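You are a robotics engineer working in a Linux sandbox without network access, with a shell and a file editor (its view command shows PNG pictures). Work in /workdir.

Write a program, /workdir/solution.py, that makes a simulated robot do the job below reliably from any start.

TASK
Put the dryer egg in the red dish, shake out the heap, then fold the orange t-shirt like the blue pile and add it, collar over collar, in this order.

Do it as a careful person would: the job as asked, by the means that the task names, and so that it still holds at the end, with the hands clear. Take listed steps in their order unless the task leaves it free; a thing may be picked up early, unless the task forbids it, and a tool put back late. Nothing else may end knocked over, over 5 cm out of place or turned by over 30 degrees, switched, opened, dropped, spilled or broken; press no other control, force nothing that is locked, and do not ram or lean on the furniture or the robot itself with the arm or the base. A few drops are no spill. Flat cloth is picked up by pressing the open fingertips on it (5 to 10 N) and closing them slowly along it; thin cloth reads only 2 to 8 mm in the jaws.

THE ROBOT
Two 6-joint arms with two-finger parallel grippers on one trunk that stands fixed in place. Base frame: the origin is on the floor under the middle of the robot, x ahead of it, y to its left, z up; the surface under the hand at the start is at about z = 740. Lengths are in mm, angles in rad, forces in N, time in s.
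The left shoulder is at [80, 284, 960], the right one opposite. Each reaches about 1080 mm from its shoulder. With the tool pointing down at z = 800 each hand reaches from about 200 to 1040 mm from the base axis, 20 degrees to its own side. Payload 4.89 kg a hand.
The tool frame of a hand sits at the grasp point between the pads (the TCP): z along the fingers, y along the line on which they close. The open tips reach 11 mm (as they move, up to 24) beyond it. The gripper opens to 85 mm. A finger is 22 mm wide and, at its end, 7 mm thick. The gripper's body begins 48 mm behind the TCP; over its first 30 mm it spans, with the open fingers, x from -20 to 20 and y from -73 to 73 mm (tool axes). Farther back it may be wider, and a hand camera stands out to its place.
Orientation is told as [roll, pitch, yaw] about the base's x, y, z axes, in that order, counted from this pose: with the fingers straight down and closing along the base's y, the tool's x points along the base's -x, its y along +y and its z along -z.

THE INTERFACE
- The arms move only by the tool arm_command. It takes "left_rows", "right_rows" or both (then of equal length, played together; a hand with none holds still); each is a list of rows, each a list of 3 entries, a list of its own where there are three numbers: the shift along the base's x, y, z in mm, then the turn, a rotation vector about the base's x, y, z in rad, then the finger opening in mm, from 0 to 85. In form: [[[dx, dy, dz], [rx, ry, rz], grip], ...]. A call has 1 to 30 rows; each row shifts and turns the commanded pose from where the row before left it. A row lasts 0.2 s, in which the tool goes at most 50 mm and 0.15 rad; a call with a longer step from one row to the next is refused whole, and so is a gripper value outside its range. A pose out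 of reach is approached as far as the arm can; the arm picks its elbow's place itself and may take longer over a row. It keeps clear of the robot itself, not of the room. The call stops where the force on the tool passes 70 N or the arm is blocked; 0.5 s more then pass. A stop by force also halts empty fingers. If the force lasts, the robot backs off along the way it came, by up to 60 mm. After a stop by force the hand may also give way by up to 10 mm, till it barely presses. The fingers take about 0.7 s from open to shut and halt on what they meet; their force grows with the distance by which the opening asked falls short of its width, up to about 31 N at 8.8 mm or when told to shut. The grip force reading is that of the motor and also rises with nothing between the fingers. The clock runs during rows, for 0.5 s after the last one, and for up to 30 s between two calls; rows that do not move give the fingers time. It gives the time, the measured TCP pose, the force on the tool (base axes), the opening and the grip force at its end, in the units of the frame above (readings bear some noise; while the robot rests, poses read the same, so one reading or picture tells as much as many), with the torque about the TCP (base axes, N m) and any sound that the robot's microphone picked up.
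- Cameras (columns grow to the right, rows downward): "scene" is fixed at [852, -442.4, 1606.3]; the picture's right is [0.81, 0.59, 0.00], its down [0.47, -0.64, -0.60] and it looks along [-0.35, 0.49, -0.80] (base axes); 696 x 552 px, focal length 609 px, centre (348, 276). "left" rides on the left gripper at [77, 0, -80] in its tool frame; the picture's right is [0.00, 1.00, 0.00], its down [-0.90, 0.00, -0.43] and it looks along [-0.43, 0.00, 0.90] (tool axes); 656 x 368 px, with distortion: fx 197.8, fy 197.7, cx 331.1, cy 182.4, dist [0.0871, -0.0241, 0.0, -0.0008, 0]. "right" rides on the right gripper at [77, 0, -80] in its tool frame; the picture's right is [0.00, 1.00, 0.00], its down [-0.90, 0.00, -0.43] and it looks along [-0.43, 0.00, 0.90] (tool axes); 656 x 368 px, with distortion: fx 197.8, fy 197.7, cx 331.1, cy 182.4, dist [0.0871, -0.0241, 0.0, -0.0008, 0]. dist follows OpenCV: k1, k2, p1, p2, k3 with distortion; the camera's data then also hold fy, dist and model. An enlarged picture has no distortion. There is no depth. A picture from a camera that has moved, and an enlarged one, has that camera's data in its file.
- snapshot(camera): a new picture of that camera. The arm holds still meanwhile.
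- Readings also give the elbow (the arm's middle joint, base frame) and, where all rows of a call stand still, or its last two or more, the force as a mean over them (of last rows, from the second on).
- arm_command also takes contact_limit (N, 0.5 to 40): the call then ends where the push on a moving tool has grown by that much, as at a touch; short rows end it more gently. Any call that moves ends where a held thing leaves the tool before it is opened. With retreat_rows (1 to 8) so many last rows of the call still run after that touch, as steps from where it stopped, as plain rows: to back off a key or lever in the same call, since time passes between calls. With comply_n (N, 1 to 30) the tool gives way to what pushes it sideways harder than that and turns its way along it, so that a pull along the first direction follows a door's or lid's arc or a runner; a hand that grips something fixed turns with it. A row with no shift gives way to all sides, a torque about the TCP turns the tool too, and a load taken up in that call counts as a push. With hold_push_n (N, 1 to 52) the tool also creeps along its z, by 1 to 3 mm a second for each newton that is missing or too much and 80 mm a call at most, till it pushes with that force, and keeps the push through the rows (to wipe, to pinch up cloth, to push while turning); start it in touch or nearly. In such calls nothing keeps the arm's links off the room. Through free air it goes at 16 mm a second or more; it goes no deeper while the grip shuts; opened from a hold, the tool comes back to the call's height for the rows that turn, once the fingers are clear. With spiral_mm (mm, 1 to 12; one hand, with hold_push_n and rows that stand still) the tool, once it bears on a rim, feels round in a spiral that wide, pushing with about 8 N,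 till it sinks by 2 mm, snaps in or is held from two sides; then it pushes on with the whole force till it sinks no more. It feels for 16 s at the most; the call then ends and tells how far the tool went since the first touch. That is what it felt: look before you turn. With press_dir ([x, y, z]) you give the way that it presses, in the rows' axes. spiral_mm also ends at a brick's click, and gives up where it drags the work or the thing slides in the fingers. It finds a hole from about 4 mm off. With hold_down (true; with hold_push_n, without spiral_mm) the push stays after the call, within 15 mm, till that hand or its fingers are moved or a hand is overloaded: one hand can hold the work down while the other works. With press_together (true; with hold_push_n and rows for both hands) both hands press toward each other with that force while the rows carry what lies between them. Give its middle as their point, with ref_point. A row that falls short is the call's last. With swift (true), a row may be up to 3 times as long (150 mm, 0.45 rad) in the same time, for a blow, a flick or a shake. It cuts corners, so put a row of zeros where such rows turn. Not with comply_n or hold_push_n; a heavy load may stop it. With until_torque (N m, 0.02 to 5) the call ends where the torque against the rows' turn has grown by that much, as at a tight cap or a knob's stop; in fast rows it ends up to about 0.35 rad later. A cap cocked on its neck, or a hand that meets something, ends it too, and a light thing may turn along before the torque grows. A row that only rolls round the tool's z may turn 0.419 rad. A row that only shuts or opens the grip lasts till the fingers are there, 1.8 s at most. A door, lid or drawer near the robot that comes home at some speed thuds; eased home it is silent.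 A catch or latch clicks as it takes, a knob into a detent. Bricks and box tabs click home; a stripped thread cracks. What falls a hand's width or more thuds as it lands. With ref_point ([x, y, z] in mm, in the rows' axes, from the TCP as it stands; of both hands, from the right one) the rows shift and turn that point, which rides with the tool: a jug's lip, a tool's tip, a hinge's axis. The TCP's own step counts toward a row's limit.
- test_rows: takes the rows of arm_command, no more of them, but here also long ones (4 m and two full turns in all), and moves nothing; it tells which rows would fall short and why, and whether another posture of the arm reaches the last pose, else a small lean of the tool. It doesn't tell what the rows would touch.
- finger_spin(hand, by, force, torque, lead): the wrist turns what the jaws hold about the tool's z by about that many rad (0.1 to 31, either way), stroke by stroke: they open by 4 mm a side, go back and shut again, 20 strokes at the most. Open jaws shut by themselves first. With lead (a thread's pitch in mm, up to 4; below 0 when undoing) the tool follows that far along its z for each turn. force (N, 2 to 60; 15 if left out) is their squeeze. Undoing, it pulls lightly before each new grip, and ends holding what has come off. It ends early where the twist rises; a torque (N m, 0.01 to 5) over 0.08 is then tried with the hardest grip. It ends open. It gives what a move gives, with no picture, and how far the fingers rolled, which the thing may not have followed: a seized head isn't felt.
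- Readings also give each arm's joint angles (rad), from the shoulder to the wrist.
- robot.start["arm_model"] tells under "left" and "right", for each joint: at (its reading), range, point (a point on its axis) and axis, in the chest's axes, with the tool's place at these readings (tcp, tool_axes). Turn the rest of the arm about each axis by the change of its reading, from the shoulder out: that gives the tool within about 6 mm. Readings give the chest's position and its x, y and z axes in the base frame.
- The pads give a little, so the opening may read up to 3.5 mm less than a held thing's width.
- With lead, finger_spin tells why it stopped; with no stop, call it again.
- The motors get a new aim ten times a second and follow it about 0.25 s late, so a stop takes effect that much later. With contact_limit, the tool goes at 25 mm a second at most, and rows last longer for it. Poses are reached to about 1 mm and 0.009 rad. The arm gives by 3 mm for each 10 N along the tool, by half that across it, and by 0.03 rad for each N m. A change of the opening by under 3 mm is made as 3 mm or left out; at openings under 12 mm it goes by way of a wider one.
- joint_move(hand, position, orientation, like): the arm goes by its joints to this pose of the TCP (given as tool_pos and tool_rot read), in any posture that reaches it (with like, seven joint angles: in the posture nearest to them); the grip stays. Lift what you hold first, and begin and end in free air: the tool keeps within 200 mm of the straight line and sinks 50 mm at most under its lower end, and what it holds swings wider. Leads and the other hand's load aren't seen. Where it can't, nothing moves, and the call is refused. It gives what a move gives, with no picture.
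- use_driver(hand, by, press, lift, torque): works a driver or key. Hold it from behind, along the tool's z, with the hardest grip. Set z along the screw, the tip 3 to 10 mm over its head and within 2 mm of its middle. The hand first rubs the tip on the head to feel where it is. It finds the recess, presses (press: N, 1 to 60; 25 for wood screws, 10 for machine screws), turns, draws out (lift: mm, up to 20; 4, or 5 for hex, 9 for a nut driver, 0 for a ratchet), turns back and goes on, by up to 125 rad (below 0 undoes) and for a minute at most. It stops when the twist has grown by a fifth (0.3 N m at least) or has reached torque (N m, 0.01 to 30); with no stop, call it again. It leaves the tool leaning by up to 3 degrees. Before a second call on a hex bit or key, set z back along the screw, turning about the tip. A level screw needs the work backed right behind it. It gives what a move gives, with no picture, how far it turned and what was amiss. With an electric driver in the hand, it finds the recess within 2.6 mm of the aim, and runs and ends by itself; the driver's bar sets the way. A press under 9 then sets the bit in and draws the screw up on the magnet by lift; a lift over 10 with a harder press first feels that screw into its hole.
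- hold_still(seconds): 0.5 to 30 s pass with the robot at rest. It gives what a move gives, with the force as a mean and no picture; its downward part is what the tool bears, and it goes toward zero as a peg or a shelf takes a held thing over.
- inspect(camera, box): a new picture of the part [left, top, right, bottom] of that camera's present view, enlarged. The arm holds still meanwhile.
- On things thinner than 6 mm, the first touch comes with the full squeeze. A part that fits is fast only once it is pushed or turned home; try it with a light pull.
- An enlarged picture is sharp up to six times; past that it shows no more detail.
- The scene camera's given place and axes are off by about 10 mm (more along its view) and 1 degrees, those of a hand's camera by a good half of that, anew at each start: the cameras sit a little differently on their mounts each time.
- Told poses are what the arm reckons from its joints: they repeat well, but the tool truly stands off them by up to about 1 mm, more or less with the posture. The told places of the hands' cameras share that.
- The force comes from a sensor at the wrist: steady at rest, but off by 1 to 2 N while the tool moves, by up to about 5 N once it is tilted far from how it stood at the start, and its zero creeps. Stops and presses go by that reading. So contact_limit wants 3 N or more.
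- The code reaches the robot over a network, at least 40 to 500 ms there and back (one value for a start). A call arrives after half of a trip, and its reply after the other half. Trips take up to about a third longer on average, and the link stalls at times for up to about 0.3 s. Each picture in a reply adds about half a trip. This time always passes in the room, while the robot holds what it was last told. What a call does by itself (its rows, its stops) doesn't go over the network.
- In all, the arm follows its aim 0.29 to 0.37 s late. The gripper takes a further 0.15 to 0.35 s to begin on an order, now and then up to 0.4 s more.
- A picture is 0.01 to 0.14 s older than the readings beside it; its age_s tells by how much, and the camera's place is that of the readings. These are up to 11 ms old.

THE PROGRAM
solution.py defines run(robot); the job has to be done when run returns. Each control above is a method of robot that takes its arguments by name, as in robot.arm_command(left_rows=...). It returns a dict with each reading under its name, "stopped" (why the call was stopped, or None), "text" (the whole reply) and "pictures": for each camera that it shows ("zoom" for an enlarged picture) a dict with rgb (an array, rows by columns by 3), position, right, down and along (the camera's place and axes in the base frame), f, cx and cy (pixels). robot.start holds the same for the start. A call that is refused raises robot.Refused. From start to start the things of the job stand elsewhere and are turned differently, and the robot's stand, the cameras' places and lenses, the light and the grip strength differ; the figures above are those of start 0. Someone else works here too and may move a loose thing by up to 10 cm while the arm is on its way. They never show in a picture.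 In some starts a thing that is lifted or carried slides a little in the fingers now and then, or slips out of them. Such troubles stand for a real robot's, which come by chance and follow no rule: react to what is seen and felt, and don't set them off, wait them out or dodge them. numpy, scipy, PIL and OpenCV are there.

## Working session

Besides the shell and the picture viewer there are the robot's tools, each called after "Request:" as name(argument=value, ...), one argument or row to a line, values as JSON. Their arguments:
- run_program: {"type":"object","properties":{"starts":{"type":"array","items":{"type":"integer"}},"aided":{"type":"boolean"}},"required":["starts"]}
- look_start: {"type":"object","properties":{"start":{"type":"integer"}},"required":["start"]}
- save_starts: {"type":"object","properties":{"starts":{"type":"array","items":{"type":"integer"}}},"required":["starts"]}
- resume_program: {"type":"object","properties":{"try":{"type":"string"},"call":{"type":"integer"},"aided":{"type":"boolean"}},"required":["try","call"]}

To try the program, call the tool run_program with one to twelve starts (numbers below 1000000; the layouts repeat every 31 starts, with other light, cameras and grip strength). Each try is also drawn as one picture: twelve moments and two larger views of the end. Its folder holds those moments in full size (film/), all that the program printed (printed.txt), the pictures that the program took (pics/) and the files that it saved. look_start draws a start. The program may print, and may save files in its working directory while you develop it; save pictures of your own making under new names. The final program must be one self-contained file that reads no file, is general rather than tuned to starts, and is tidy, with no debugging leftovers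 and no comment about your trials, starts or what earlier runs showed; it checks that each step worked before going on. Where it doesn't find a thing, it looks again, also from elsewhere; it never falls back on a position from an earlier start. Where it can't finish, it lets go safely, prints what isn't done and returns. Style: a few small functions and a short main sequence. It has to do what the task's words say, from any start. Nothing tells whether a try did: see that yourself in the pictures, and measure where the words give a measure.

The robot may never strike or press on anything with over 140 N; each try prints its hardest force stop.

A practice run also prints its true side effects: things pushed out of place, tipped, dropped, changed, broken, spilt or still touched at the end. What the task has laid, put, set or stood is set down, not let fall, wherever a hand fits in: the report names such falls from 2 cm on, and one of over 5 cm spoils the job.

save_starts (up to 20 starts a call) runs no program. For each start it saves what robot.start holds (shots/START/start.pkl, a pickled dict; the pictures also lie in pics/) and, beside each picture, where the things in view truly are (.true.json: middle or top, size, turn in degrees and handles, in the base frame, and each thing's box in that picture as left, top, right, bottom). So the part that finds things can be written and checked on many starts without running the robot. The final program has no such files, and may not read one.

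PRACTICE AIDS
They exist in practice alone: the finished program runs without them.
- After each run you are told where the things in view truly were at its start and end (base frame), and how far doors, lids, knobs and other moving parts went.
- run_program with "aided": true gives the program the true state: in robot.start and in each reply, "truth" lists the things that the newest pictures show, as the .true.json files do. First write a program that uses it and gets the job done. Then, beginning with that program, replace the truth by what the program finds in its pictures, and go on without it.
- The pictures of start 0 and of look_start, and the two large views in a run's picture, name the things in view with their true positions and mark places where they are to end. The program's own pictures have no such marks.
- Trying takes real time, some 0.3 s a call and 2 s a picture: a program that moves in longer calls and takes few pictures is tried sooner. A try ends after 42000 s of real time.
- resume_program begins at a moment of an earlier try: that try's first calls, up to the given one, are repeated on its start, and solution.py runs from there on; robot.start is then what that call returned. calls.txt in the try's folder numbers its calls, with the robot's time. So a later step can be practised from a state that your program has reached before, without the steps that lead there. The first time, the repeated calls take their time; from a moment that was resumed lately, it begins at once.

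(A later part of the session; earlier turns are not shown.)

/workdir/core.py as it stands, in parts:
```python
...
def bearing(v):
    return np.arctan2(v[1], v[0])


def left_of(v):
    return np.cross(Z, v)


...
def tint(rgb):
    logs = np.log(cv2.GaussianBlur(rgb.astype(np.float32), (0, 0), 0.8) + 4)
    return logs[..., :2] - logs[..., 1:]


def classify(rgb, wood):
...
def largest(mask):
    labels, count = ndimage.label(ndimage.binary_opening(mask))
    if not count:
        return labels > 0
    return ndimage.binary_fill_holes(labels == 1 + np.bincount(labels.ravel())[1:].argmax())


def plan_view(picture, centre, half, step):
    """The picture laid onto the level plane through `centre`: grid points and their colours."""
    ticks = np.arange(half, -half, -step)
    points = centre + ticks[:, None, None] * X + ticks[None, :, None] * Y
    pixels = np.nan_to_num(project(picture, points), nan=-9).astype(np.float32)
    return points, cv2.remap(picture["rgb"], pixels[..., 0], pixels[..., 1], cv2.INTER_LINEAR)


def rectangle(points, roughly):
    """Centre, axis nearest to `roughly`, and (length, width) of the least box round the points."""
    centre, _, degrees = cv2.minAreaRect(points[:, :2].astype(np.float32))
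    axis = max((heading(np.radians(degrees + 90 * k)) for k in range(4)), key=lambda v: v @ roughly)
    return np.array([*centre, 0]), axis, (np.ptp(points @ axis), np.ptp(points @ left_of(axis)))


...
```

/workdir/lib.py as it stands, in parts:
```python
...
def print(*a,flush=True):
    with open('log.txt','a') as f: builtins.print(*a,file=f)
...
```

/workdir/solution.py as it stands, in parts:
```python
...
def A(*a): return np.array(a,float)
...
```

View /workdir/start0/pics/000_scene.png

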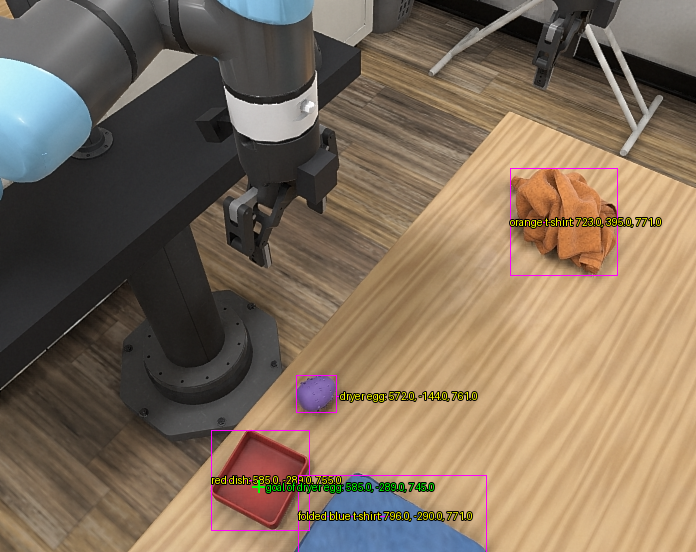

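```bash
cd /workdir; python mont2.py '014_start12' 3,4,5,6,7,8,9 330 600 4; cat runs/014_start12/log.txt | cut -c1-260 | head -90; ls runs/014_start12 runs/014_start12/film; python -c "
import pickle,numpy as np
np.set_printoptions(precision=0,suppress=True)
L=pickle.load(open('tmp/layouts.pkl','rb'))
print(type(L)); 
for k in (L if isinstance(L,dict) else range(len(L))): print(k,L[k])
" | cut -c1-250 | head -5
```

```text
1 [2.1|2] photograph L[ 380  540 1044] r[-0.0, -0.0, 0.0] w85.3 F[-0.1 -0.1  0.2] R[ 707    6 1054] r[0.0, 0.0, 0.58] w85.3 F[ 0.2 -0.4  0.2] 
2    shirt {'centre': [550, 349, 770], 'corners': [[601, 233, 742], [650, 380, 741], [467, 443, 759], [459, 344, 814]], 'top_z': 840.0, 'own_corners': [[516, 344, 748], [540, 332, 741], [591, 254, 741], [541, 452, 742]], 'lies_open': 0.21, 'neck': [596, 358, 7
3 [5.3|5] photograph<find<put_egg_in_dish L[ 380  540 1044] r[0.0, 0.0, 0.0] w85.3 F[0.2 0.2 0.3] R[ 448 -328 1028] r[0.0, 0.0, 0.24] w85.3 F[-0.2  0.6 -0.5] 
4    shirt {'centre': [550, 349, 770], 'corners': [[601, 233, 742], [650, 380, 741], [467, 443, 759], [459, 344, 814]], 'top_z': 840.0, 'own_corners': [[516, 344, 748], [540, 332, 741], [591, 254, 741], [541, 452, 742]], 'lies_open': 0.21, 'neck': [596, 358, 7
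5 [7.8|8] photograph<find<put_egg_in_dish L[ 380  540 1044] r[0.0, 0.0, 0.0] w85.3 F[-0.1 -0.2  0.7] R[435 -69 958] r[0.0, 0.0, 0.76] w85.3 F[0.1 0.1 0. ] 
6    shirt {'centre': [550, 349, 770], 'corners': [[601, 233, 742], [650, 380, 741], [467, 443, 759], [459, 344, 814]], 'top_z': 840.0, 'own_corners': [[516, 344, 748], [540, 332, 741], [591, 254, 741], [541, 452, 742]], 'lies_open': 0.21, 'neck': [596, 358, 7
7 [10.9|11] put_egg_in_dish R[407 -91 770] r[0.0, 0.0, 1.69] w85.3 F[0.2 0.4 0.5] 
8 [12.7|13] put_egg_in_dish R[407 -91 770] r[0.0, 0.0, 1.69] w44.8 F[ 0.1 -0.1  0.9] 
9 [15.5|16] put_egg_in_dish R[ 425 -328  781] r[0.0, 0.0, 1.07] w44.8 F[0.3 0.1 0. ] 
10 [17.2|18] put_egg_in_dish R[ 425 -327  775] r[-0.0, 0.0, 1.07] w44.8 F[-0.5  0.1  0.5] stopped in row 4 (right hand): the force on the tool changed by as much as was asked; the commanded pose now lies on the row's line, as far along as the tool got
11 [18.6|20] let_go<put_egg_in_dish R[ 425 -327  775] r[-0.0, 0.0, 1.07] w56.0 F[-0.4  0.   0.1] 
12 [19.8|21] let_go<put_egg_in_dish R[ 424 -327  844] r[-0.0, -0.0, 1.07] w56.0 F[-0.3  0.4 -0.4] 
13 [23.8|24] photograph<calibrate L[ 380  540 1044] r[0.0, 0.0, 0.0] w85.3 F[ 0.1 -0.1  0.2] R[ 426 -333 1099] r[0.01, -0.0, -1.25] w85.3 F[-0.2  0.5 -0.5] 
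15 [26.1|26] photograph<calibrate L[ 380  540 1044] r[0.0, 0.0, 0.0] w85.3 F[ 0.2 -0.2  0.3] R[ 452 -413  876] r[0.0, 0.4, -1.25] w85.3 F[ 0.5 -0.6  0. ] 
17 [29.9|30] photograph<calibrate L[ 380  540 1044] r[0.0, 0.0, 0.0] w85.3 F[0.1 0.3 0.5] R[ 398 -201 1099] r[0.0, 0.0, 0.25] w85.3 F[-0.5 -0.3 -0.5] 
19 [33.8|33] photograph<calibrate L[ 380  540 1044] r[0.0, 0.0, 0.0] w85.3 F[0.3 0.2 0.5] R[ 425 -331  908] r[0.0, -0.3, 1.75] w85.3 F[ 0.2 -0.1  0.5] 
21 [36.0|36] photograph<calibrate L[ 380  540 1044] r[0.0, 0.0, 0.0] w85.3 F[ 0.4 -0.3  0.6] R[ 424 -323 1100] r[-0.0, 0.0, 1.74] w85.3 F[ 0.4 -0.4 -0.1] 
23 [39.9|40] photograph<calibrate L[ 380  540 1044] r[0.0, 0.0, 0.0] w85.3 F[ 0.  -0.5  0.7] R[ 367 -478 1086] r[0.0, -0.3, 0.25] w85.3 F[-1.3 -0.2 -0.2] 
cal [-3.1  1.3  6.4] [-0.5 -0.4 -0.1] [ 425.7 -327.3   25.5] 1.0226640132488
25 [45.6|45] photograph<find L[ 380  540 1044] r[0.0, 0.0, 0.0] w85.3 F[ 0.1 -0.5  0.4] R[ 547  322 1007] r[0.0, -0.2, 0.99] w85.3 F[-0.5  0.2  0.1] 
26    shirt {'centre': [550, 349, 770], 'corners': [[601, 233, 742], [650, 380, 741], [467, 443, 759], [459, 344, 814]], 'top_z': 840.0, 'own_corners': [[516, 344, 748], [540, 332, 741], [591, 254, 741], [541, 452, 742]], 'lies_open': 0.21, 'neck': [596, 358, 
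27 [49.1|48]  R[ 560  100 1024] r[0.0, -0.0, 1.82] w40.0 F[-0.3  0.   0.4] 
28 [52.8|61] pinch L[529 440 765] r[0.0, 0.0, -1.32] w40.5 F[-0.1 -0.1  6.9] R[600 250 766] r[0.0, -0.0, 1.82] w40.7 F[-0.6 -1.3  7.7] 
29 [58.6|250] pinch L[529 440 767] r[0.0, -0.0, -1.33] w5.2 F[ 0.2 -1.7  8.6] R[600 250 768] r[-0.0, -0.0, 1.82] w4.1 F[-2.8 -0.7  9.8] 
30 [61.6|345]  L[ 561  394 1120] r[-0.0, 0.0, -1.57] w4.3 F[ 0.  -2.6  0. ] R[ 559   35 1119] r[0.0, 0.0, 1.57] w3.6 F[-0.3  2.5 -0.5] 
31 [64.9|404]  L[ 560  448 1119] r[-0.0, -0.0, -1.57] w2.8 F[ 0.1 -2.6  0.2] R[ 559  -18 1119] r[0.0, 0.0, 1.57] w3.6 F[ 0.1  2.1 -0.5] stopped in row 7 (right hand): the force on the tool changed by as much as was asked; the commanded pose now lies on the row
hw 233.43789236337136
32 [68.7|471]  L[389 439 769] r[0.01, 0.0, -1.57] w2.8 F[ 2.8 -1.2 12.2] R[389  -9 767] r[-0.0, 0.0, 1.57] w3.6 F[1.2 0.3 4. ] 
33 [72.4|519] let_go L[388 439 770] r[0.01, 0.0, -1.57] w44.8 F[0.5 0.2 0.3] R[388  -9 766] r[-0.0, 0.0, 1.57] w45.2 F[ 0.1 -0.3 -0.4] 
34 [73.8|530] let_go L[388 439 836] r[0.0, -0.0, -1.57] w44.8 F[0.  0.  0.2] R[388  -9 836] r[-0.0, -0.0, 1.57] w45.2 F[0.3 0.1 0.2] 
35 [76.6|532] photograph<find L[ 380  541 1044] r[0.0, -0.0, -1.57] w44.8 F[-0.3  0.   0.7] R[ 466  152 1249] r[0.0, -0.1, 0.95] w85.3 F[-0.4 -0.3 -0.1] 
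36    shirt {'centre': [470, 202, 745], 'corners': [[633, 29, 750], [661, 339, 751], [383, 449, 746], [363, 3, 748]], 'top_z': 771.0, 'own_corners': [[661, 339, 751], [633, 29, 750], [423, -9, 750], [404, 449, 748]], 'lies_open': 0.67, 'neck': [512, 222, 753]}
hem [659.2 341.    0. ] [636.4  31.2   0. ]
37 [80.6|541] pinch L[655 326 764] r[-0.0, 0.0, -1.65] w45.2 F[ 0.4 -0.5  5.2] R[634  46 764] r[0.0, -0.0, 1.5] w44.0 F[ 0.  -0.5  5.3] 
38 [82.4|569] pinch L[654 326 766] r[0.0, 0.0, -1.65] w2.4 F[-2.6  0.4 11.4] R[634  47 766] r[-0.01, 0.0, 1.5] w2.0 F[-1.4  0.2  8.3] 
39 [85.9|621]  L[ 354  355 1024] r[-0.0, 0.0, -1.57] w2.4 F[ 0.3 -0.2  0.7] R[ 354   74 1024] r[0.0, -0.0, 1.57] w2.0 F[0.4 0.  0.1] 
41 [89.1|656]  L[596 331 998] r[0.0, 0.0, -1.57] w2.4 F[ 0.  -0.2  0.2] R[597  49 997] r[0.0, -0.0, 1.57] w2.0 F[ 0.   0.3 -0.1] 
42 [91.5|684]  L[820 291 766] r[0.0, 0.0, -1.57] w2.4 F[-1.4 -0.4  5.2] R[820   9 767] r[0.0, -0.0, 1.57] w2.0 F[-3.6 -0.6 12.1] 
43 [94.9|727] let_go L[821 291 766] r[-0.0, 0.0, -1.57] w45.2 F[ 0.4 -0.1  0.7] R[821   9 767] r[0.0, -0.0, 1.57] w44.4 F[ 0.1 -0.1 -0.2] 
44 [96.2|738] let_go L[820 291 834] r[0.0, 0.0, -1.57] w45.2 F[ 0.6 -0.2  0.5] R[820   9 834] r[0.0, -0.0, 1.57] w44.4 F[-0.3 -0.1 -0.4] 
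45 [100.4|741] photograph<find L[ 380  540 1044] r[0.0, 0.0, -1.57] w45.2 F[ 0.3 -0.4  0.1] R[ 568   94 1250] r[0.0, -0.1, 0.79] w85.3 F[-0.1 -0.4 -0.3] 
46    shirt {'centre': [612, 152, 744], 'corners': [[514, -85, 746], [830, -4, 748], [827, 307, 747], [518, 391, 748]], 'top_z': 761.0, 'own_corners': [[827, 307, 747], [820, -3, 742], [518, -67, 747], [534, 389, 749]], 'lies_open': 0.95, 'neck': [418, 164, 74
frame [825.9 304.9   0. ] [826.2  -6.8   0. ] [411.5 163.5   0. ] 311.6252256316873 414.813735115885
edges {'left': array([813.4, 303.3,   0. ]), 'right': array([519.3, 390.3,   0. ])}
47 [105.1|746]  L[809 304 915] r[0.0, -0.2, -0.04] w42.4 F[ 0.4 -0.6 -0.3] R[506 390 916] r[0.0, -0.65, -0.04] w42.4 F[-3.4 -1.3 -0.2] 
48 [108.0|765] pinch<fold L[814 300 764] r[0.0, 0.0, -0.04] w42.4 F[-0.7  0.4  4.4] R[512 386 766] r[0.0, -0.33, -0.04] w42.8 F[-1.4 -0.2  1.7] 
49 [113.8|851] pinch<fold L[814 299 766] r[0.0, 0.0, -0.04] w2.4 F[ 0.3 -1.7  8.2] R[512 385 768] r[0.0, -0.33, -0.04] w3.6 F[-1.3 -1.8  5.9] 
50 [117.5|896] fold L[810 198 769] r[0.5, 0.0, -0.04] w2.4 F[-2.7 -1.3 -2.8] R[511 130 770] r[0.5, 0.0, -0.04] w3.2 F[-0.4 -0.7  0.6] 
51 [119.9|924] let_go<fold L[810 198 770] r[0.5, -0.0, -0.04] w46.1 F[-1.8 -1.2 -0.7] R[511 130 770] r[0.5, 0.0, -0.04] w45.2 F[ 0.  -0.8  3.1] 
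52 [121.1|934] let_go<fold L[809 165 830] r[0.5, 0.0, -0.04] w45.2 F[-2.5 -1.7 -3.4] R[510  96 830] r[0.5, 0.0, -0.04] w44.4 F[-0.5 -0.6 -0.6] 
53 [124.7|937] photograph<find L[ 380  540 1043] r[0.0, -0.0, -0.04] w45.2 F[ 0.  -0.4  0.6] R[ 567   94 1250] r[0.0, -0.1, 0.79] w85.3 F[-0.1 -0.2 -0.1] 
54    shirt {'centre': [614, 130, 746], 'corners': [[520, -81, 749], [838, 12, 751], [839, 242, 753], [426, 244, 743]], 'top_z': 771.0, 'own_corners': [[826, 192, 750], [831, 10, 742], [522, -63, 744], [531, 130, 750]], 'lies_open': 0.73, 'neck': [419, 158, 74
frame [839.8 244.5   0. ] [838.2   9.8   0. ] [410.  165.6   0. ] 311.6252256316873 429.2455874401107
edges {'right': array([821.2,   2.5,   0. ]), 'left': array([524.2, -79.5,   0. ])}
55 [129.8|942]  L[525 -78 914] r[0.0, 0.0, -0.0] w42.0 F[0.  0.  0.2] R[822   2 915] r[0.0, 0.0, -0.0] w42.0 F[ 0.  -0.5  0.3] 
56 [131.6|949] pinch<fold L[525 -74 765] r[0.01, 0.0, -0.0] w42.4 F[-0.9 -0.1  7.1] R[821   6 765] r[0.0, 0.0, -0.0] w42.0 F[-0.4 -0.8  3.5] 
57 [133.2|968] pinch<fold L[526 -73 767] r[0.01, -0.01, -0.0] w2.4 F[-0.9  1.4 11.3] R[822   7 767] r[0.01, 0.0, -0.0] w2.4 F[0.4 0.4 4.7] 
58 [137.3|1015] fold L[524 210 772] r[-0.49, 0.0, -0.01] w2.4 F[2.6 0.8 4.4] R[810 124 776] r[-0.56, -0.45, 0.26] w2.4 F[-3.6 -1.7  0.6] 
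59 [139.8|1039] let_go<fold L[524 211 773] r[-0.49, 0.0, -0.01] w46.1 F[3.6 0.7 6.4] R[810 124 776] r[-0.56, -0.45, 0.26] w45.2 F[-3.1 -2.2  1.4] 
60 [141.0|1049] let_go<fold L[524 244 833] r[-0.5, -0.0, -0.0] w45.6 F[2.7 0.4 3.5] R[776 153 829] r[-0.56, -0.45, 0.26] w45.2 F[-3.1 -1.4 -0.6] 
61 [144.3|1053] photograph<find L[ 380  541 1044] r[0.0, 0.0, -0.0] w45.6 F[-0.2  0.1 -0.1] R[ 566   94 1252] r[0.0, -0.1, 0.79] w85.3 F[-0.3 -0.2  0. ] 
62    shirt {'centre': [616, 163, 748], 'corners': [[835, 64, 753], [843, 238, 753], [428, 257, 743], [430, 83, 751]], 'top_z': 777.0, 'own_corners': [[829, 188, 750], [833, 127, 757], [527, 201, 762], [531, 138, 747]], 'lies_open': 0.52, 'neck': [420, 169, 74
strip [843.5 239.2   0. ] [835.2  64.5   0. ] [410.  171.4   0. ]
63 [147.9|1057]  L[428 279 914] r[0.0, 0.01, -1.62] w45.6 F[ 0.1 -0.4  0.2] R[425  60 914] r[-0.0, -0.0, 1.52] w44.4 F[-0.1 -0.5  0.2] 
64 [149.7|1064] pinch<fold L[433 249 764] r[0.01, 0.0, -1.62] w49.1 F[ 0.9 -0.1  8. ] R[433  90 764] r[-0.0, -0.0, 1.52] w48.9 F[ 0.1 -0.3  5.3] 
65 [151.9|1099] pinch<fold L[434 249 767] r[0.02, 0.0, -1.62] w2.4 F[ 3.1 -0.5 16.9] R[434  91 768] r[-0.0, -0.01, 1.52] w4.1 F[ 0.8  0.  11. ] 
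66 [156.4|1174] fold L[824 232 778] r[-0.34, 0.0, -1.62] w2.0 F[0.  0.3 2.5] R[810  62 782] r[0.39, -0.42, 1.36] w3.6 F[ 1.1 -0.2  0.6] 
67 [158.7|1209] let_go<fold L[824 232 778] r[-0.34, 0.0, -1.62] w44.8 F[-0.1  0.9  1.2] R[810  62 782] r[0.39, -0.42, 1.36] w45.2 F[ 1.5 -1.1  0.3] 
68 [159.9|1225] let_go<fold L[849 230 844] r[-0.34, 0.0, -1.62] w44.8 F[0.  1.1 0.8] R[830  30 841] r[0.39, -0.42, 1.36] w45.2 F[ 1.  -1.3  0.5] 
69 [164.2|1234] photograph<find L[ 380  542 1044] r[0.01, 0.0, -1.62] w44.8 F[ 0.4 -0.1  0.4] R[ 708  119 1061] r[0.0, -0.2, 0.7] w85.3 F[-1.1 -0.4 -0.3] 
70    shirt {'centre': [736, 156, 753], 'corners': [[640, 69, 764], [837, 69, 761], [839, 239, 758], [639, 250, 762]], 'top_z': 778.0, 'own_corners': [[813, 195, 748], [821, 129, 756], [756, 79, 748], [746, 144, 762]], 'lies_open': 0.28, 'neck': [846, 153, 743
bundle [749.4 158.    0. ] (np.float64(236.3639086018777), np.float64(195.73847610919935))
71 [168.9|1239]  L[639  86 916] r[0.01, -0.19, -0.84] w49.6 F[ 1.  -0.2  1.2] R[818  72 916] r[0.0, -0.13, 0.42] w50.0 F[-0.4 -0.2 -0.5] 
72 [170.7|1251] pinch L[640  87 769] r[0.02, -0.19, -0.84] w50.8 F[ 1.8  0.1 11.9] R[818  74 769] r[0.01, -0.07, 0.42] w51.2 F[-2.4 -0.3  9.7] 
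73 [172.7|1301] pinch L[642  87 772] r[0.02, -0.2, -0.84] w3.6 F[ 5.6  2.7 18. ] R[818  75 772] r[0.01, -0.07, 0.41] w3.6 F[-5.   2.3 14.4] 
74 [177.0|1377]  L[ 591 -235  842] r[0.0, -0.32, -0.82] w3.6 F[1.5 0.1 1.1] R[ 759 -241  840] r[0.0, 0.0, 0.44] w3.6 F[0.2 0.3 0. ] 
76 [179.8|1429]  L[ 570 -372  819] r[0.01, -0.39, -0.81] w3.6 F[1.3 0.4 3.1] R[ 733 -376  818] r[0.0, -0.0, 0.44] w3.6 F[0.  0.7 0.8] 
77 [181.6|1458] let_go L[ 570 -372  818] r[0.01, -0.39, -0.81] w50.4 F[ 1.1 -0.7  2. ] R[ 733 -376  817] r[0.0, 0.0, 0.44] w50.0 F[0.3 0.1 0. ] 
78 [182.8|1472] let_go L[ 553 -352  882] r[0.01, -0.39, -0.81] w50.4 F[ 2.3 -0.7  1.7] R[ 733 -377  886] r[0.0, -0.0, 0.44] w50.0 F[-0.3 -0.3 -0.3] 
79 [187.6|1477] photograph<find L[ 378  540 1044] r[0.0, -0.0, -0.81] w50.4 F[ 0.2 -0.2  0.2] R[ 676 -313 1107] r[0.0, -0.0, 0.17] w85.3 F[-0.4 -0.7 -0.3] 
80    shirt {'centre': [650, -301, 791], 'corners': [[570, -392, 798], [760, -376, 802], [748, -214, 785], [544, -221, 789]], 'top_z': 818.0, 'own_corners': [[724, -247, 788], [736, -316, 792], [675, -372, 788], [660, -311, 801]], 'lies_open': 0.27, 'neck': [7
81 [190.3|1480] photograph L[ 379  541 1044] r[0.0, 0.0, -0.81] w50.4 F[ 0.1 -0.3  0.3] R[ 526 -314  983] r[0.0, -0.7, -0.0] w85.3 F[-3.2 -1.6  0.2] 
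82    shirt {'centre': [650, -301, 791], 'corners': [[570, -392, 798], [760, -376, 802], [748, -214, 785], [544, -221, 789]], 'top_z': 818.0, 'own_corners': [[724, -247, 788], [736, -316, 792], [675, -372, 788], [660, -311, 801]], 'lies_open': 0.27, 'neck': [7
runs/014_start12:
calls.txt
film
film.png
log.txt
pics
printed.txt
solution.py
top_01.pkl
top_01.png
top_02.pkl
top_02.png
top_03.pkl
top_03.png
top_04.pkl
top_04.png
top_05.pkl
top_05.png
top_06.pkl
top_06.png
top_07.pkl
top_07.png
top_08.pkl
top_08.png
top_09.pkl
top_09.png

runs/014_start12/film:
00_0s.png
01_11s.png
02_30s.png
03_46s.png
04_65s.png
05_81s.png
06_92s.png
07_108s.png
08_130s.png
09_148s.png
10_177s.png
11_191s.png
<class 'dict'>
3 {'egg': [341.0, -550.0], 'heap': [510.0, -157.0], 'dish': [319.0, -754.0], 'pile': ([551, -780], -92)}
23 {'egg': [419.0, -21.0], 'heap': [655.0, 466.0], 'pile': ([669.0, -216.0], -101.0), 'dish': [426.0, -204.0]}
8 {'egg': [589.0, -144.0], 'heap': [712.0, 365.0], 'dish': [600.0, -318.0], 'pile': ([822, -296], -109)}
5 {'egg': [609.0, -81.0], 'heap': [683.0, 394.0], 'dish': [583.0, -245.0], 'pile': ([797, -241], -90)}
```

View /workdir/tmp/v.png

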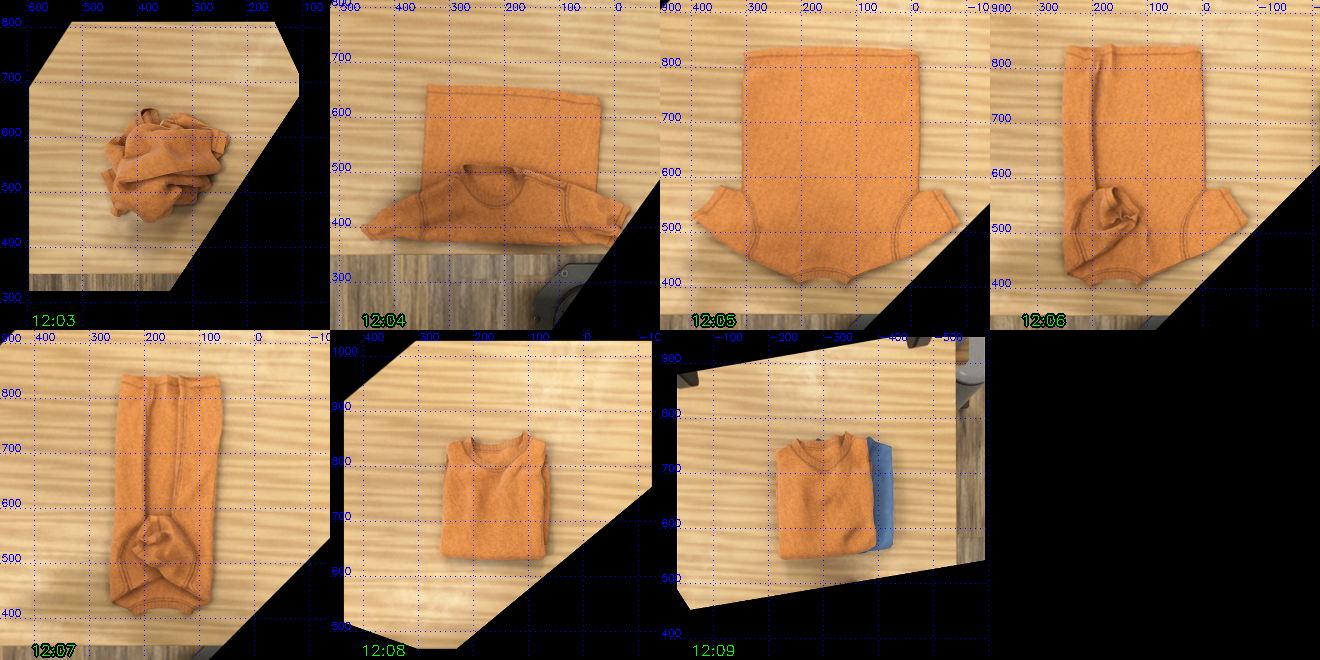

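```bash
cd /workdir; cat > tmp/lay.py <<'E'
import json,numpy as np,pickle,glob
L=pickle.load(open('tmp/layouts.pkl','rb'))
for k in range(31):
    T={}
    for c in('scene','left','right'):
        for t in json.load(open(f'shots/{k}/pics/000_{c}.true.json'))['things']: T.setdefault(t['name'],t)
    sh=T.get('orange t-shirt'); oc=np.array(sh['own_corners']) if sh and 'own_corners' in sh else None
    l=L[k]; s=''
    if oc is not None: B,A=oc[2,:2],oc[3,:2]; s=f"A {A.astype(int)} B {B.astype(int)} ang {np.degrees(np.arctan2(*(A-B)[::-1])):.0f} dR(B) {np.hypot(B[0]-60,B[1]+420):.0f} dL(A) {np.hypot(A[0]-60,A[1]-420):.0f}"
    print(k,'egg',np.array(l.get('egg',[0,0]),int),'dish',np.array(l.get('dish',[0,0]),int),'pile',np.array(l['pile'][0],int),int(l['pile'][1])+90,'heap',np.array(l['heap'],int),s)
E
python tmp/lay.py; python -c "
import json
for t in json.load(open('/workdir/shots/0/pics/000_scene.true.json'))['things']: print(t)"
```

```text
0 egg [ 572 -144] dish [ 585 -289] pile [ 796 -290] 2 heap [723 395] A [667 481] B [805 330] ang 132 dR(B) 1057 dL(A) 610
1 egg [ 747 -166] dish [ 891 -288] pile [1077 -143] 37 heap [533 276] A [437 315] B [637 271] ang 168 dR(B) 900 dL(A) 391
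2 egg [ 475 -164] dish [ 445 -354] pile [ 666 -384] 9 heap [584 329] A [593 433] B [610 228] ang 95 dR(B) 850 dL(A) 533
3 egg [ 341 -550] dish [ 319 -754] pile [ 551 -780] -2 heap [ 510 -157] A [462 -66] B [ 586 -229] ang 127 dR(B) 560 dL(A) 631
4 egg [ 304 -554] dish [ 281 -708] pile [ 521 -727] -19 heap [483 -93] A [454   6] B [ 542 -179] ang 115 dR(B) 539 dL(A) 572
5 egg [609 -81] dish [ 583 -245] pile [ 797 -241] 0 heap [683 394] A [640 489] B [755 319] ang 124 dR(B) 1014 dL(A) 584
6 egg [ 611 -150] dish [ 585 -338] pile [ 819 -314] -11 heap [802 353] A [794 456] B [842 257] ang 104 dR(B) 1034 dL(A) 735
7 egg [480   7] dish [ 435 -191] pile [ 644 -194] 0 heap [646 492] A [628 594] B [696 401] ang 109 dR(B) 1039 dL(A) 594
8 egg [ 589 -144] dish [ 600 -318] pile [ 822 -296] -19 heap [712 365] A [673 461] B [781 287] ang 122 dR(B) 1010 dL(A) 614
9 egg [ 553 -192] dish [ 540 -390] pile [ 749 -407] -3 heap [675 221] A [662 324] B [720 127] ang 106 dR(B) 857 dL(A) 610
10 egg [ 485 -125] dish [ 507 -287] pile [ 723 -285] 7 heap [612 286] A [588 387] B [667 198] ang 113 dR(B) 866 dL(A) 529
11 egg [419 -83] dish [ 442 -302] pile [ 667 -305] 12 heap [575 263] A [591 365] B [594 161] ang 91 dR(B) 789 dL(A) 534
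12 egg [414 -89] dish [ 431 -332] pile [ 668 -313] -1 heap [550 349] A [541 452] B [591 254] ang 104 dR(B) 858 dL(A) 482
13 egg [477 -44] dish [ 489 -225] pile [ 712 -222] 7 heap [635 402] A [594 498] B [705 325] ang 123 dR(B) 985 dL(A) 540
14 egg [413 -97] dish [ 382 -339] pile [ 609 -322] -10 heap [525 356] A [463 438] B [612 298] ang 137 dR(B) 906 dL(A) 403
15 egg [ 484 -159] dish [ 453 -368] pile [ 673 -361] 17 heap [650 326] A [648 430] B [685 228] ang 100 dR(B) 900 dL(A) 588
16 egg [556 -88] dish [ 619 -312] pile [ 839 -312] 0 heap [802 325] A [788 428] B [848 232] ang 107 dR(B) 1023 dL(A) 728
17 egg [576 -86] dish [ 595 -330] pile [ 820 -335] -9 heap [705 393] A [665 489] B [774 316] ang 122 dR(B) 1025 dL(A) 609
18 egg [ 308 -200] dish [0 0] pile [ 577 -372] -11 heap [475 325] A [410 405] B [564 270] ang 139 dR(B) 854 dL(A) 350
19 egg [ 479 -169] dish [ 443 -345] pile [ 662 -342] -14 heap [636 341] A [599 438] B [703 261] ang 120 dR(B) 937 dL(A) 539
20 egg [461 -55] dish [ 490 -281] pile [ 704 -270] 3 heap [696 413] A [667 513] B [756 328] ang 116 dR(B) 1022 dL(A) 614
21 egg [ 444 -198] dish [ 432 -337] pile [ 666 -356] -7 heap [659 303] A [619 399] B [729 226] ang 122 dR(B) 930 dL(A) 559
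22 egg [ 394 -102] dish [ 388 -282] pile [ 617 -315] 16 heap [523 337] A [526 441] B [555 238] ang 98 dR(B) 823 dL(A) 466
23 egg [419 -21] dish [ 426 -204] pile [ 669 -216] -11 heap [655 466] A [632 567] B [710 378] ang 112 dR(B) 1029 dL(A) 591
24 egg [ 421 -286] dish [ 463 -440] pile [ 665 -483] 1 heap [642 183] A [637 287] B [681  86] ang 102 dR(B) 801 dL(A) 592
25 egg [ 619 -230] dish [ 583 -400] pile [ 804 -417] 2 heap [704 238] A [716 341] B [727 136] ang 93 dR(B) 868 dL(A) 661
26 egg [ 403 -102] dish [ 391 -281] pile [ 628 -320] -21 heap [511 288] A [526 391] B [530 186] ang 91 dR(B) 767 dL(A) 467
27 egg [587 -36] dish [ 585 -213] pile [ 818 -212] 3 heap [719 433] A [707 536] B [763 339] ang 106 dR(B) 1035 dL(A) 657
28 egg [ 415 -158] dish [ 420 -324] pile [ 665 -289] 12 heap [657 320] A [602 407] B [739 255] ang 132 dR(B) 957 dL(A) 542
29 egg [ 529 -158] dish [ 520 -380] pile [ 759 -339] -12 heap [734 335] A [669 415] B [823 279] ang 139 dR(B) 1035 dL(A) 609
30 egg [ 562 -223] dish [ 587 -420] pile [ 806 -416] 13 heap [807 209] A [801 312] B [846 113] ang 103 dR(B) 950 dL(A) 749
{'name': 'dryer egg', 'centre': [572.0, -144.0, 761.0], 'size': [46.0, 46.0, 59.0], 'yaw': 155.0, 'tilt': 97, 'foot_top_z': [726.0, 797.0], 'box': [296, 375, 336, 412]}
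{'name': 'egg dish', 'top': [585.0, -289.0, 745.0], 'size': [94.0, 94.0], 'yaw': -80.0}
{'name': 'orange t-shirt', 'centre': [723.0, 395.0, 771.0], 'corners': [[646.0, 347.0, 814.0], [823.0, 316.0, 742.0], [797.0, 470.0, 741.0], [606.0, 438.0, 759.0]], 'top_z': 841.0, 'own_corners': [[697.0, 374.0, 748.0], [723.0, 375.0, 741.0], [805.0, 330.0, 741.0], [667.0, 481.0, 742.0]], 'lies_open': 0.21, 'neck': [760.0, 424.0, 742.0], 'box': [510, 168, 617, 275]}
{'name': 'red dish', 'centre': [585.0, -289.0, 755.0], 'size': [100.0, 100.0, 30.0], 'yaw': -80.0, 'tilt': 0, 'foot_top_z': [740.0, 770.0], 'box': [211, 430, 309, 530]}
{'name': 'folded blue t-shirt', 'centre': [796.0, -290.0, 771.0], 'size': [189.0, 229.0, 21.0], 'yaw': -88.0, 'tilt': 0, 'foot_top_z': [761.0, 782.0], 'box': [298, 475, 486, 552]}
```

```bash
cd /workdir; cat > tmp/sv.py <<'E'
import pickle,sys,numpy as np,cv2
sys.path.insert(0,'/workdir'); from core import *
rows=[]
for k in (1,3,7):
    D=pickle.load(open(f'runs/012_start{k}/data.pkl','rb'))
    if k==1: print(type(D),[ (type(d), list(d.keys()) if isinstance(d,dict) else len(d)) for d in (D.values() if isinstance(D,dict) else D)], list(D.keys()) if isinstance(D,dict) else '')
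E
python tmp/sv.py; cat runs/012_start1/solution.py | head -40
```

```text
<class 'dict'> [(<class 'list'>, 5), (<class 'list'>, 6), (<class 'dict'>, ['dryer egg', 'egg dish', 'orange t-shirt', 'red dish'])] ['survey', 'cal', 'truth']
import sys,os,pickle; sys.path.insert(0,'/workdir')
from lib import *
from lib import print
def run(robot):
    b=Bot(robot); out=[]; T=b.truth()
    for t in(-0.25,0.3):
        b.go(dict(left=(A(500,300,1180),ori(0,t),85),right=(A(500,-330,1180),ori(0,t),85)))
        for h in('left','right'): out.append(b.snap(h)); T.update(b.truth())
    out.append(b.snap('scene')); T.update(b.truth())
    egg=np.array(T['dryer egg']['centre'])
    b.go(dict(left=(A(450,520,1100),ori(),85)))
    cal=[]
    for yaw,h,dx,dy in((-1.2,330,0,0),(-1.2,110,0,0),(0.3,330,0,130),(1.8,110,0,0),(1.8,330,0,0),(0.3,330,0,-130)):
        R=ori(yaw); p=A(*egg[:2],740+h)+R.apply([dx+20,dy,0])
        b.go(dict(right=(p,R,85)))
        pic=b.snap('right'); u,v=project(pic,egg); s=int(198*70/(h+60))
        z=b.r.inspect(camera='right',box=[int(max(0,u-s)),int(max(0,v-s)),int(u+s),int(min(368,v+s))])['pictures']['zoom']
        cal.append((pic,z,b.pos('right'),b.rot('right').as_matrix()))
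    pickle.dump(dict(survey=out,cal=cal,truth=T),open('data.pkl','wb'))
```

```bash
cd /workdir; cat > tmp/sv.py <<'E'
import pickle,sys,numpy as np,cv2
sys.path.insert(0,'/workdir'); from core import *
rows=[]
for k in (1,3,6,7):
    D=pickle.load(open(f'runs/012_start{k}/data.pkl','rb'))
    r=[]
    for p in D['survey'][:4]:
        p=dict(p,position=np.array(p['position'])-740*Z)
        for a in('right','down','along'): p[a]=np.array(p[a])
        pts,rgb=plan_view(p,np.array([750,0,0.]),1100,6)
        r.append(rgb[60:300])
    rows.append(np.hstack(r))
cv2.imwrite('tmp/v.png',np.vstack(rows)[...,::-1])
E
python tmp/sv.py
```

```text
(no output)
```

View /workdir/tmp/v.png

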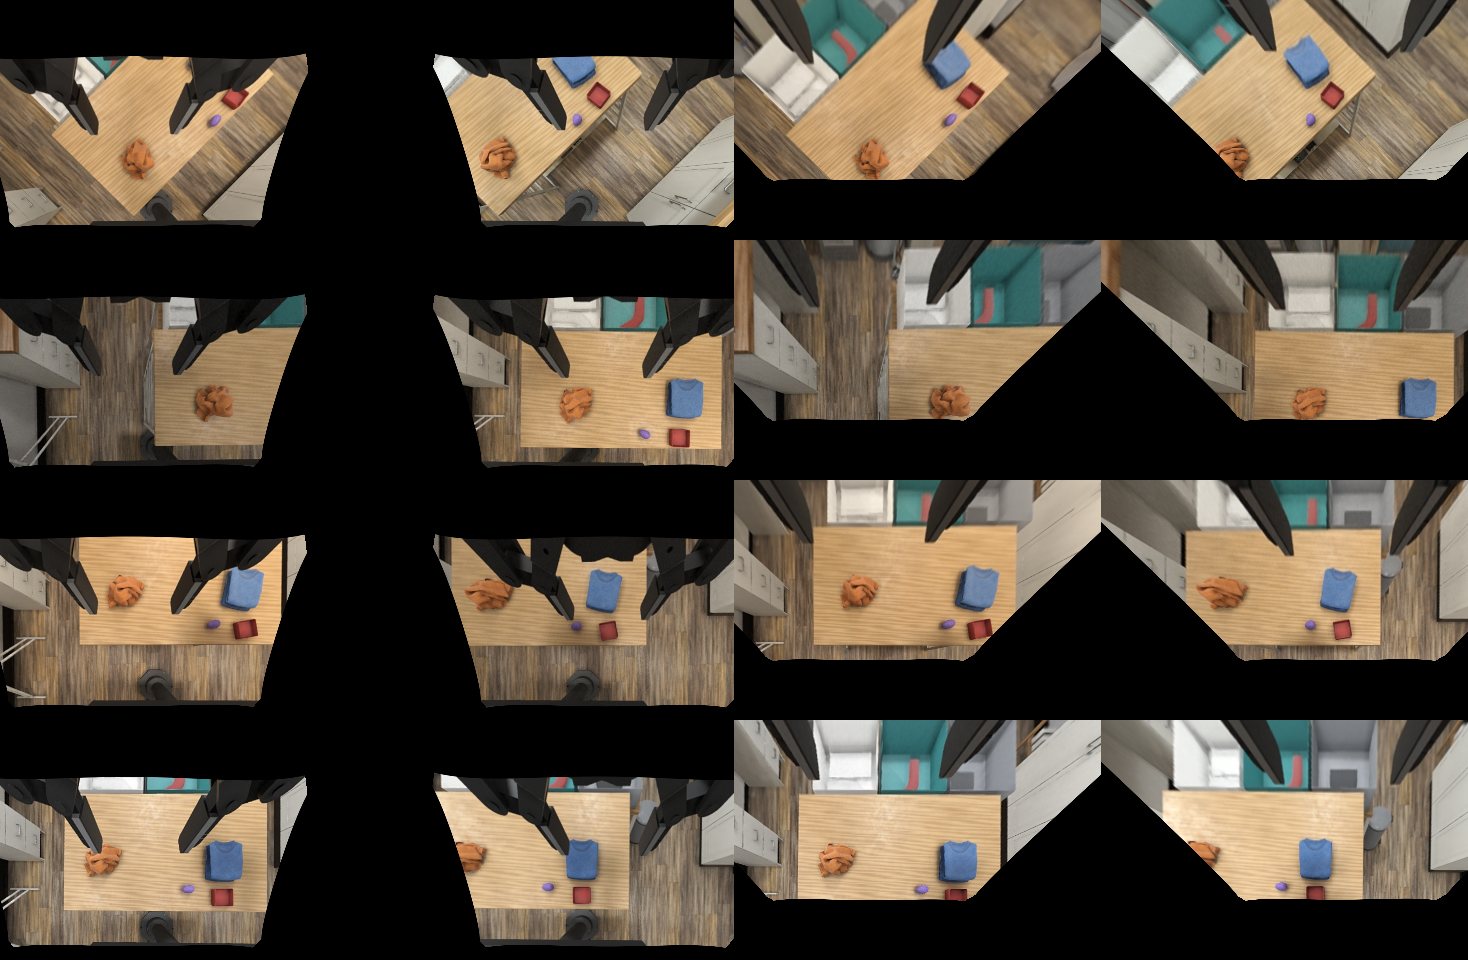

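```bash
cd /workdir; cat > tmp/sv.py <<'E'
import pickle,sys,numpy as np,cv2
sys.path.insert(0,'/workdir'); from core import *
def scan(pictures):
    views=[]
    for picture in pictures:
        points,rgb=plan_view(picture,750*X,1100,5)
        light=cv2.GaussianBlur(rgb[...,0],(0,0),1.5)
        woody=classify(rgb,np.array([.19,.31]))==WOOD
        wood=np.median(tint(rgb)[woody&(light>np.percentile(light[woody],75))],0)
        kinds=classify(rgb,wood)
        level=cv2.threshold(light[woody],0,255,cv2.THRESH_OTSU)[0]
        views.append(np.where((kinds==WOOD)&(light<level),GREY,kinds))
    views=np.array(views)
    top=largest(ndimage.binary_opening((views==WOOD).sum(0)>(views==GREY).sum(0),iterations=4))
    return points,views,top
rows=[]
for k in range(1,9):
    D=pickle.load(open(f'runs/012_start{k}/data.pkl','rb'))
    P=[]
    for p in D['survey'][:4]:
        p=dict(p,position=np.array(p['position'])-740*Z)
        for a in('right','down','along'): p[a]=np.array(p[a])
        P.append(p)
    pts,views,top=scan(P)
    c,ax,size=rectangle(pts[top],X)
    inside=(np.abs((pts-c)@ax)<size[0]/2-10)&(np.abs((pts-c)@left_of(ax))<size[1]/2-10)
    out=[]
    for kind in(EGG,DISH,PILE,SHIRT):
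        m=largest(((views==kind).sum(0)>=2)&inside); out.append(pts[m].mean(0)[:2].astype(int).tolist()+[int(m.sum()*.25)])
    print(k,c.astype(int),round(np.degrees(bearing(ax)),1),np.array(size,int),out)
    pal=np.array([(220,190,130),(160,80,220),(220,30,30),(60,100,220),(255,130,0),(110,110,110),(0,0,0)])
    im=pal[views].mean(0).astype(np.uint8); im[top^ndimage.binary_erosion(top)]=(0,255,0)
    rows.append(im[60:340,40:400])
cv2.imwrite('tmp/v.png',np.vstack([np.hstack(rows[:4]),np.hstack(rows[4:])])[...,::-1])
E
python tmp/sv.py
```

```text
1 [874 123   0] 44.8 [ 700 1212] [[773, -174, 46], [917, -296, 155], [1091, -152, 352], [546, 291, 378]]
2 [697 -20   0] -0.3 [ 709 1212] [[470, -171, 35], [442, -355, 107], [670, -399, 481], [596, 350, 344]]
3 [ 583 -420    0] -0.9 [ 740 1219] [[-9223372036854775808, -9223372036854775808, 0], [-9223372036854775808, -9223372036854775808, 0], [538, -805, 414], [515, -172, 402]]
4 [ 545 -377    0] -1.2 [ 704 1208] [[-9223372036854775808, -9223372036854775808, 0], [-9223372036854775808, -9223372036854775808, 0], [520, -753, 410], [484, -109, 353]]
5 [807  87   0] -0.0 [ 765 1215] [[614, -86, 29], [585, -252, 123], [800, -249, 445], [691, 412, 359]]
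6 [850  20   0] -0.3 [ 695 1207] [[624, -172, 35], [595, -366, 143], [835, -343, 524], [818, 365, 398]]
7 [706 123   0] -0.3 [ 702 1190] [[484, -7, 41], [443, -210, 130], [646, -223, 548], [660, 491, 332]]
8 [827  30   0] -0.0 [ 685 1200] [[588, -158, 36], [596, -332, 142], [817, -305, 470], [717, 389, 400]]/workdir/tmp/sv.py:29: RuntimeWarning: Mean of empty slice.
  m=largest(((views==kind).sum(0)>=2)&inside); out.append(pts[m].mean(0)[:2].astype(int).tolist()+[int(m.sum()*.25)])
numpy/_core/_methods.py:136: RuntimeWarning: invalid value encountered in divide
  ret = um.true_divide(
/workdir/tmp/sv.py:29: RuntimeWarning: invalid value encountered in cast
  m=largest(((views==kind).sum(0)>=2)&inside); out.append(pts[m].mean(0)[:2].astype(int).tolist()+[int(m.sum()*.25)])
```

View /workdir/tmp/v.png

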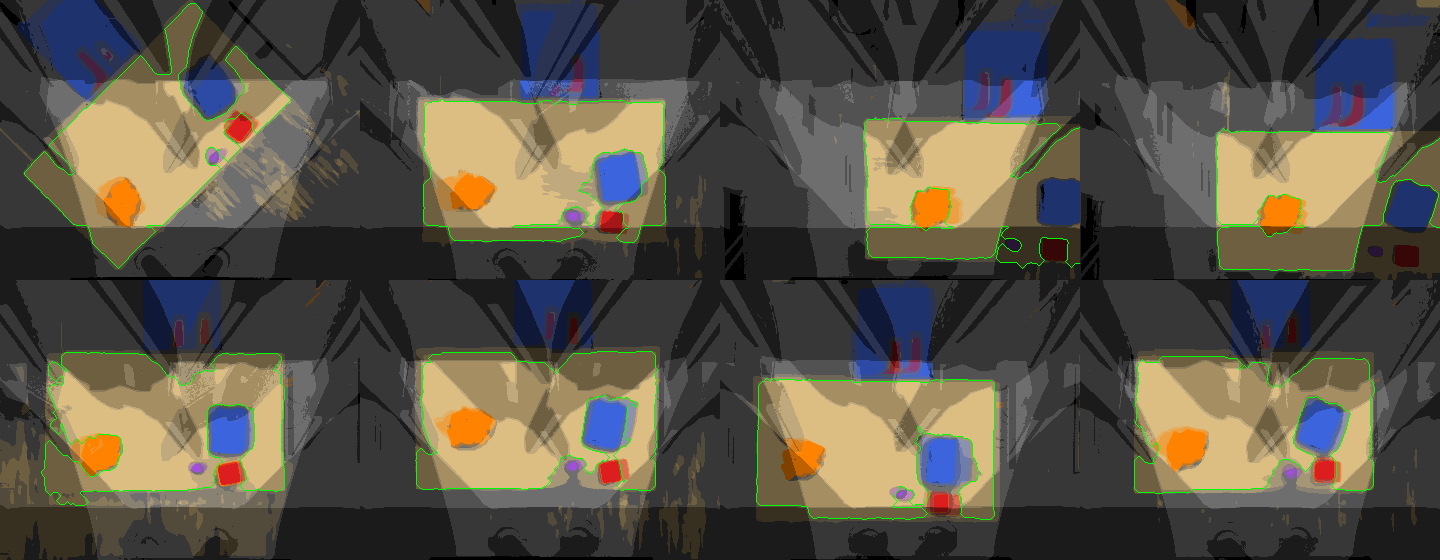

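```bash
cd /workdir; ls runs/014_start12/pics | head -40; python - <<'E'
import cv2,glob,json,numpy as np
f=sorted(glob.glob('runs/014_start12/pics/*zoom*.png'))
print(len(f),f[9]); im=cv2.imread(f[9]); print(im.shape); cv2.imwrite('tmp/v.png',im)
E
```

```text
000_left.json
000_left.png
000_right.json
000_right.png
000_scene.json
000_scene.png
002_zoom.json
002_zoom.png
005_zoom.json
005_zoom.png
007_zoom.json
007_zoom.png
018_zoom.json
018_zoom.png
020_zoom.json
020_zoom.png
023_zoom.json
023_zoom.png
025_zoom.json
025_zoom.png
028_zoom.json
028_zoom.png
030_zoom.json
030_zoom.png
033_zoom.json
033_zoom.png
047_zoom.json
047_zoom.png
053_scene.json
053_scene.png
061_zoom.json
061_zoom.png
072_zoom.json
072_zoom.png
082_zoom.json
082_zoom.png
092_zoom.json
092_zoom.png
098_scene.json
098_scene.png
17 runs/014_start12/pics/033_zoom.png
(373, 656, 3)
```

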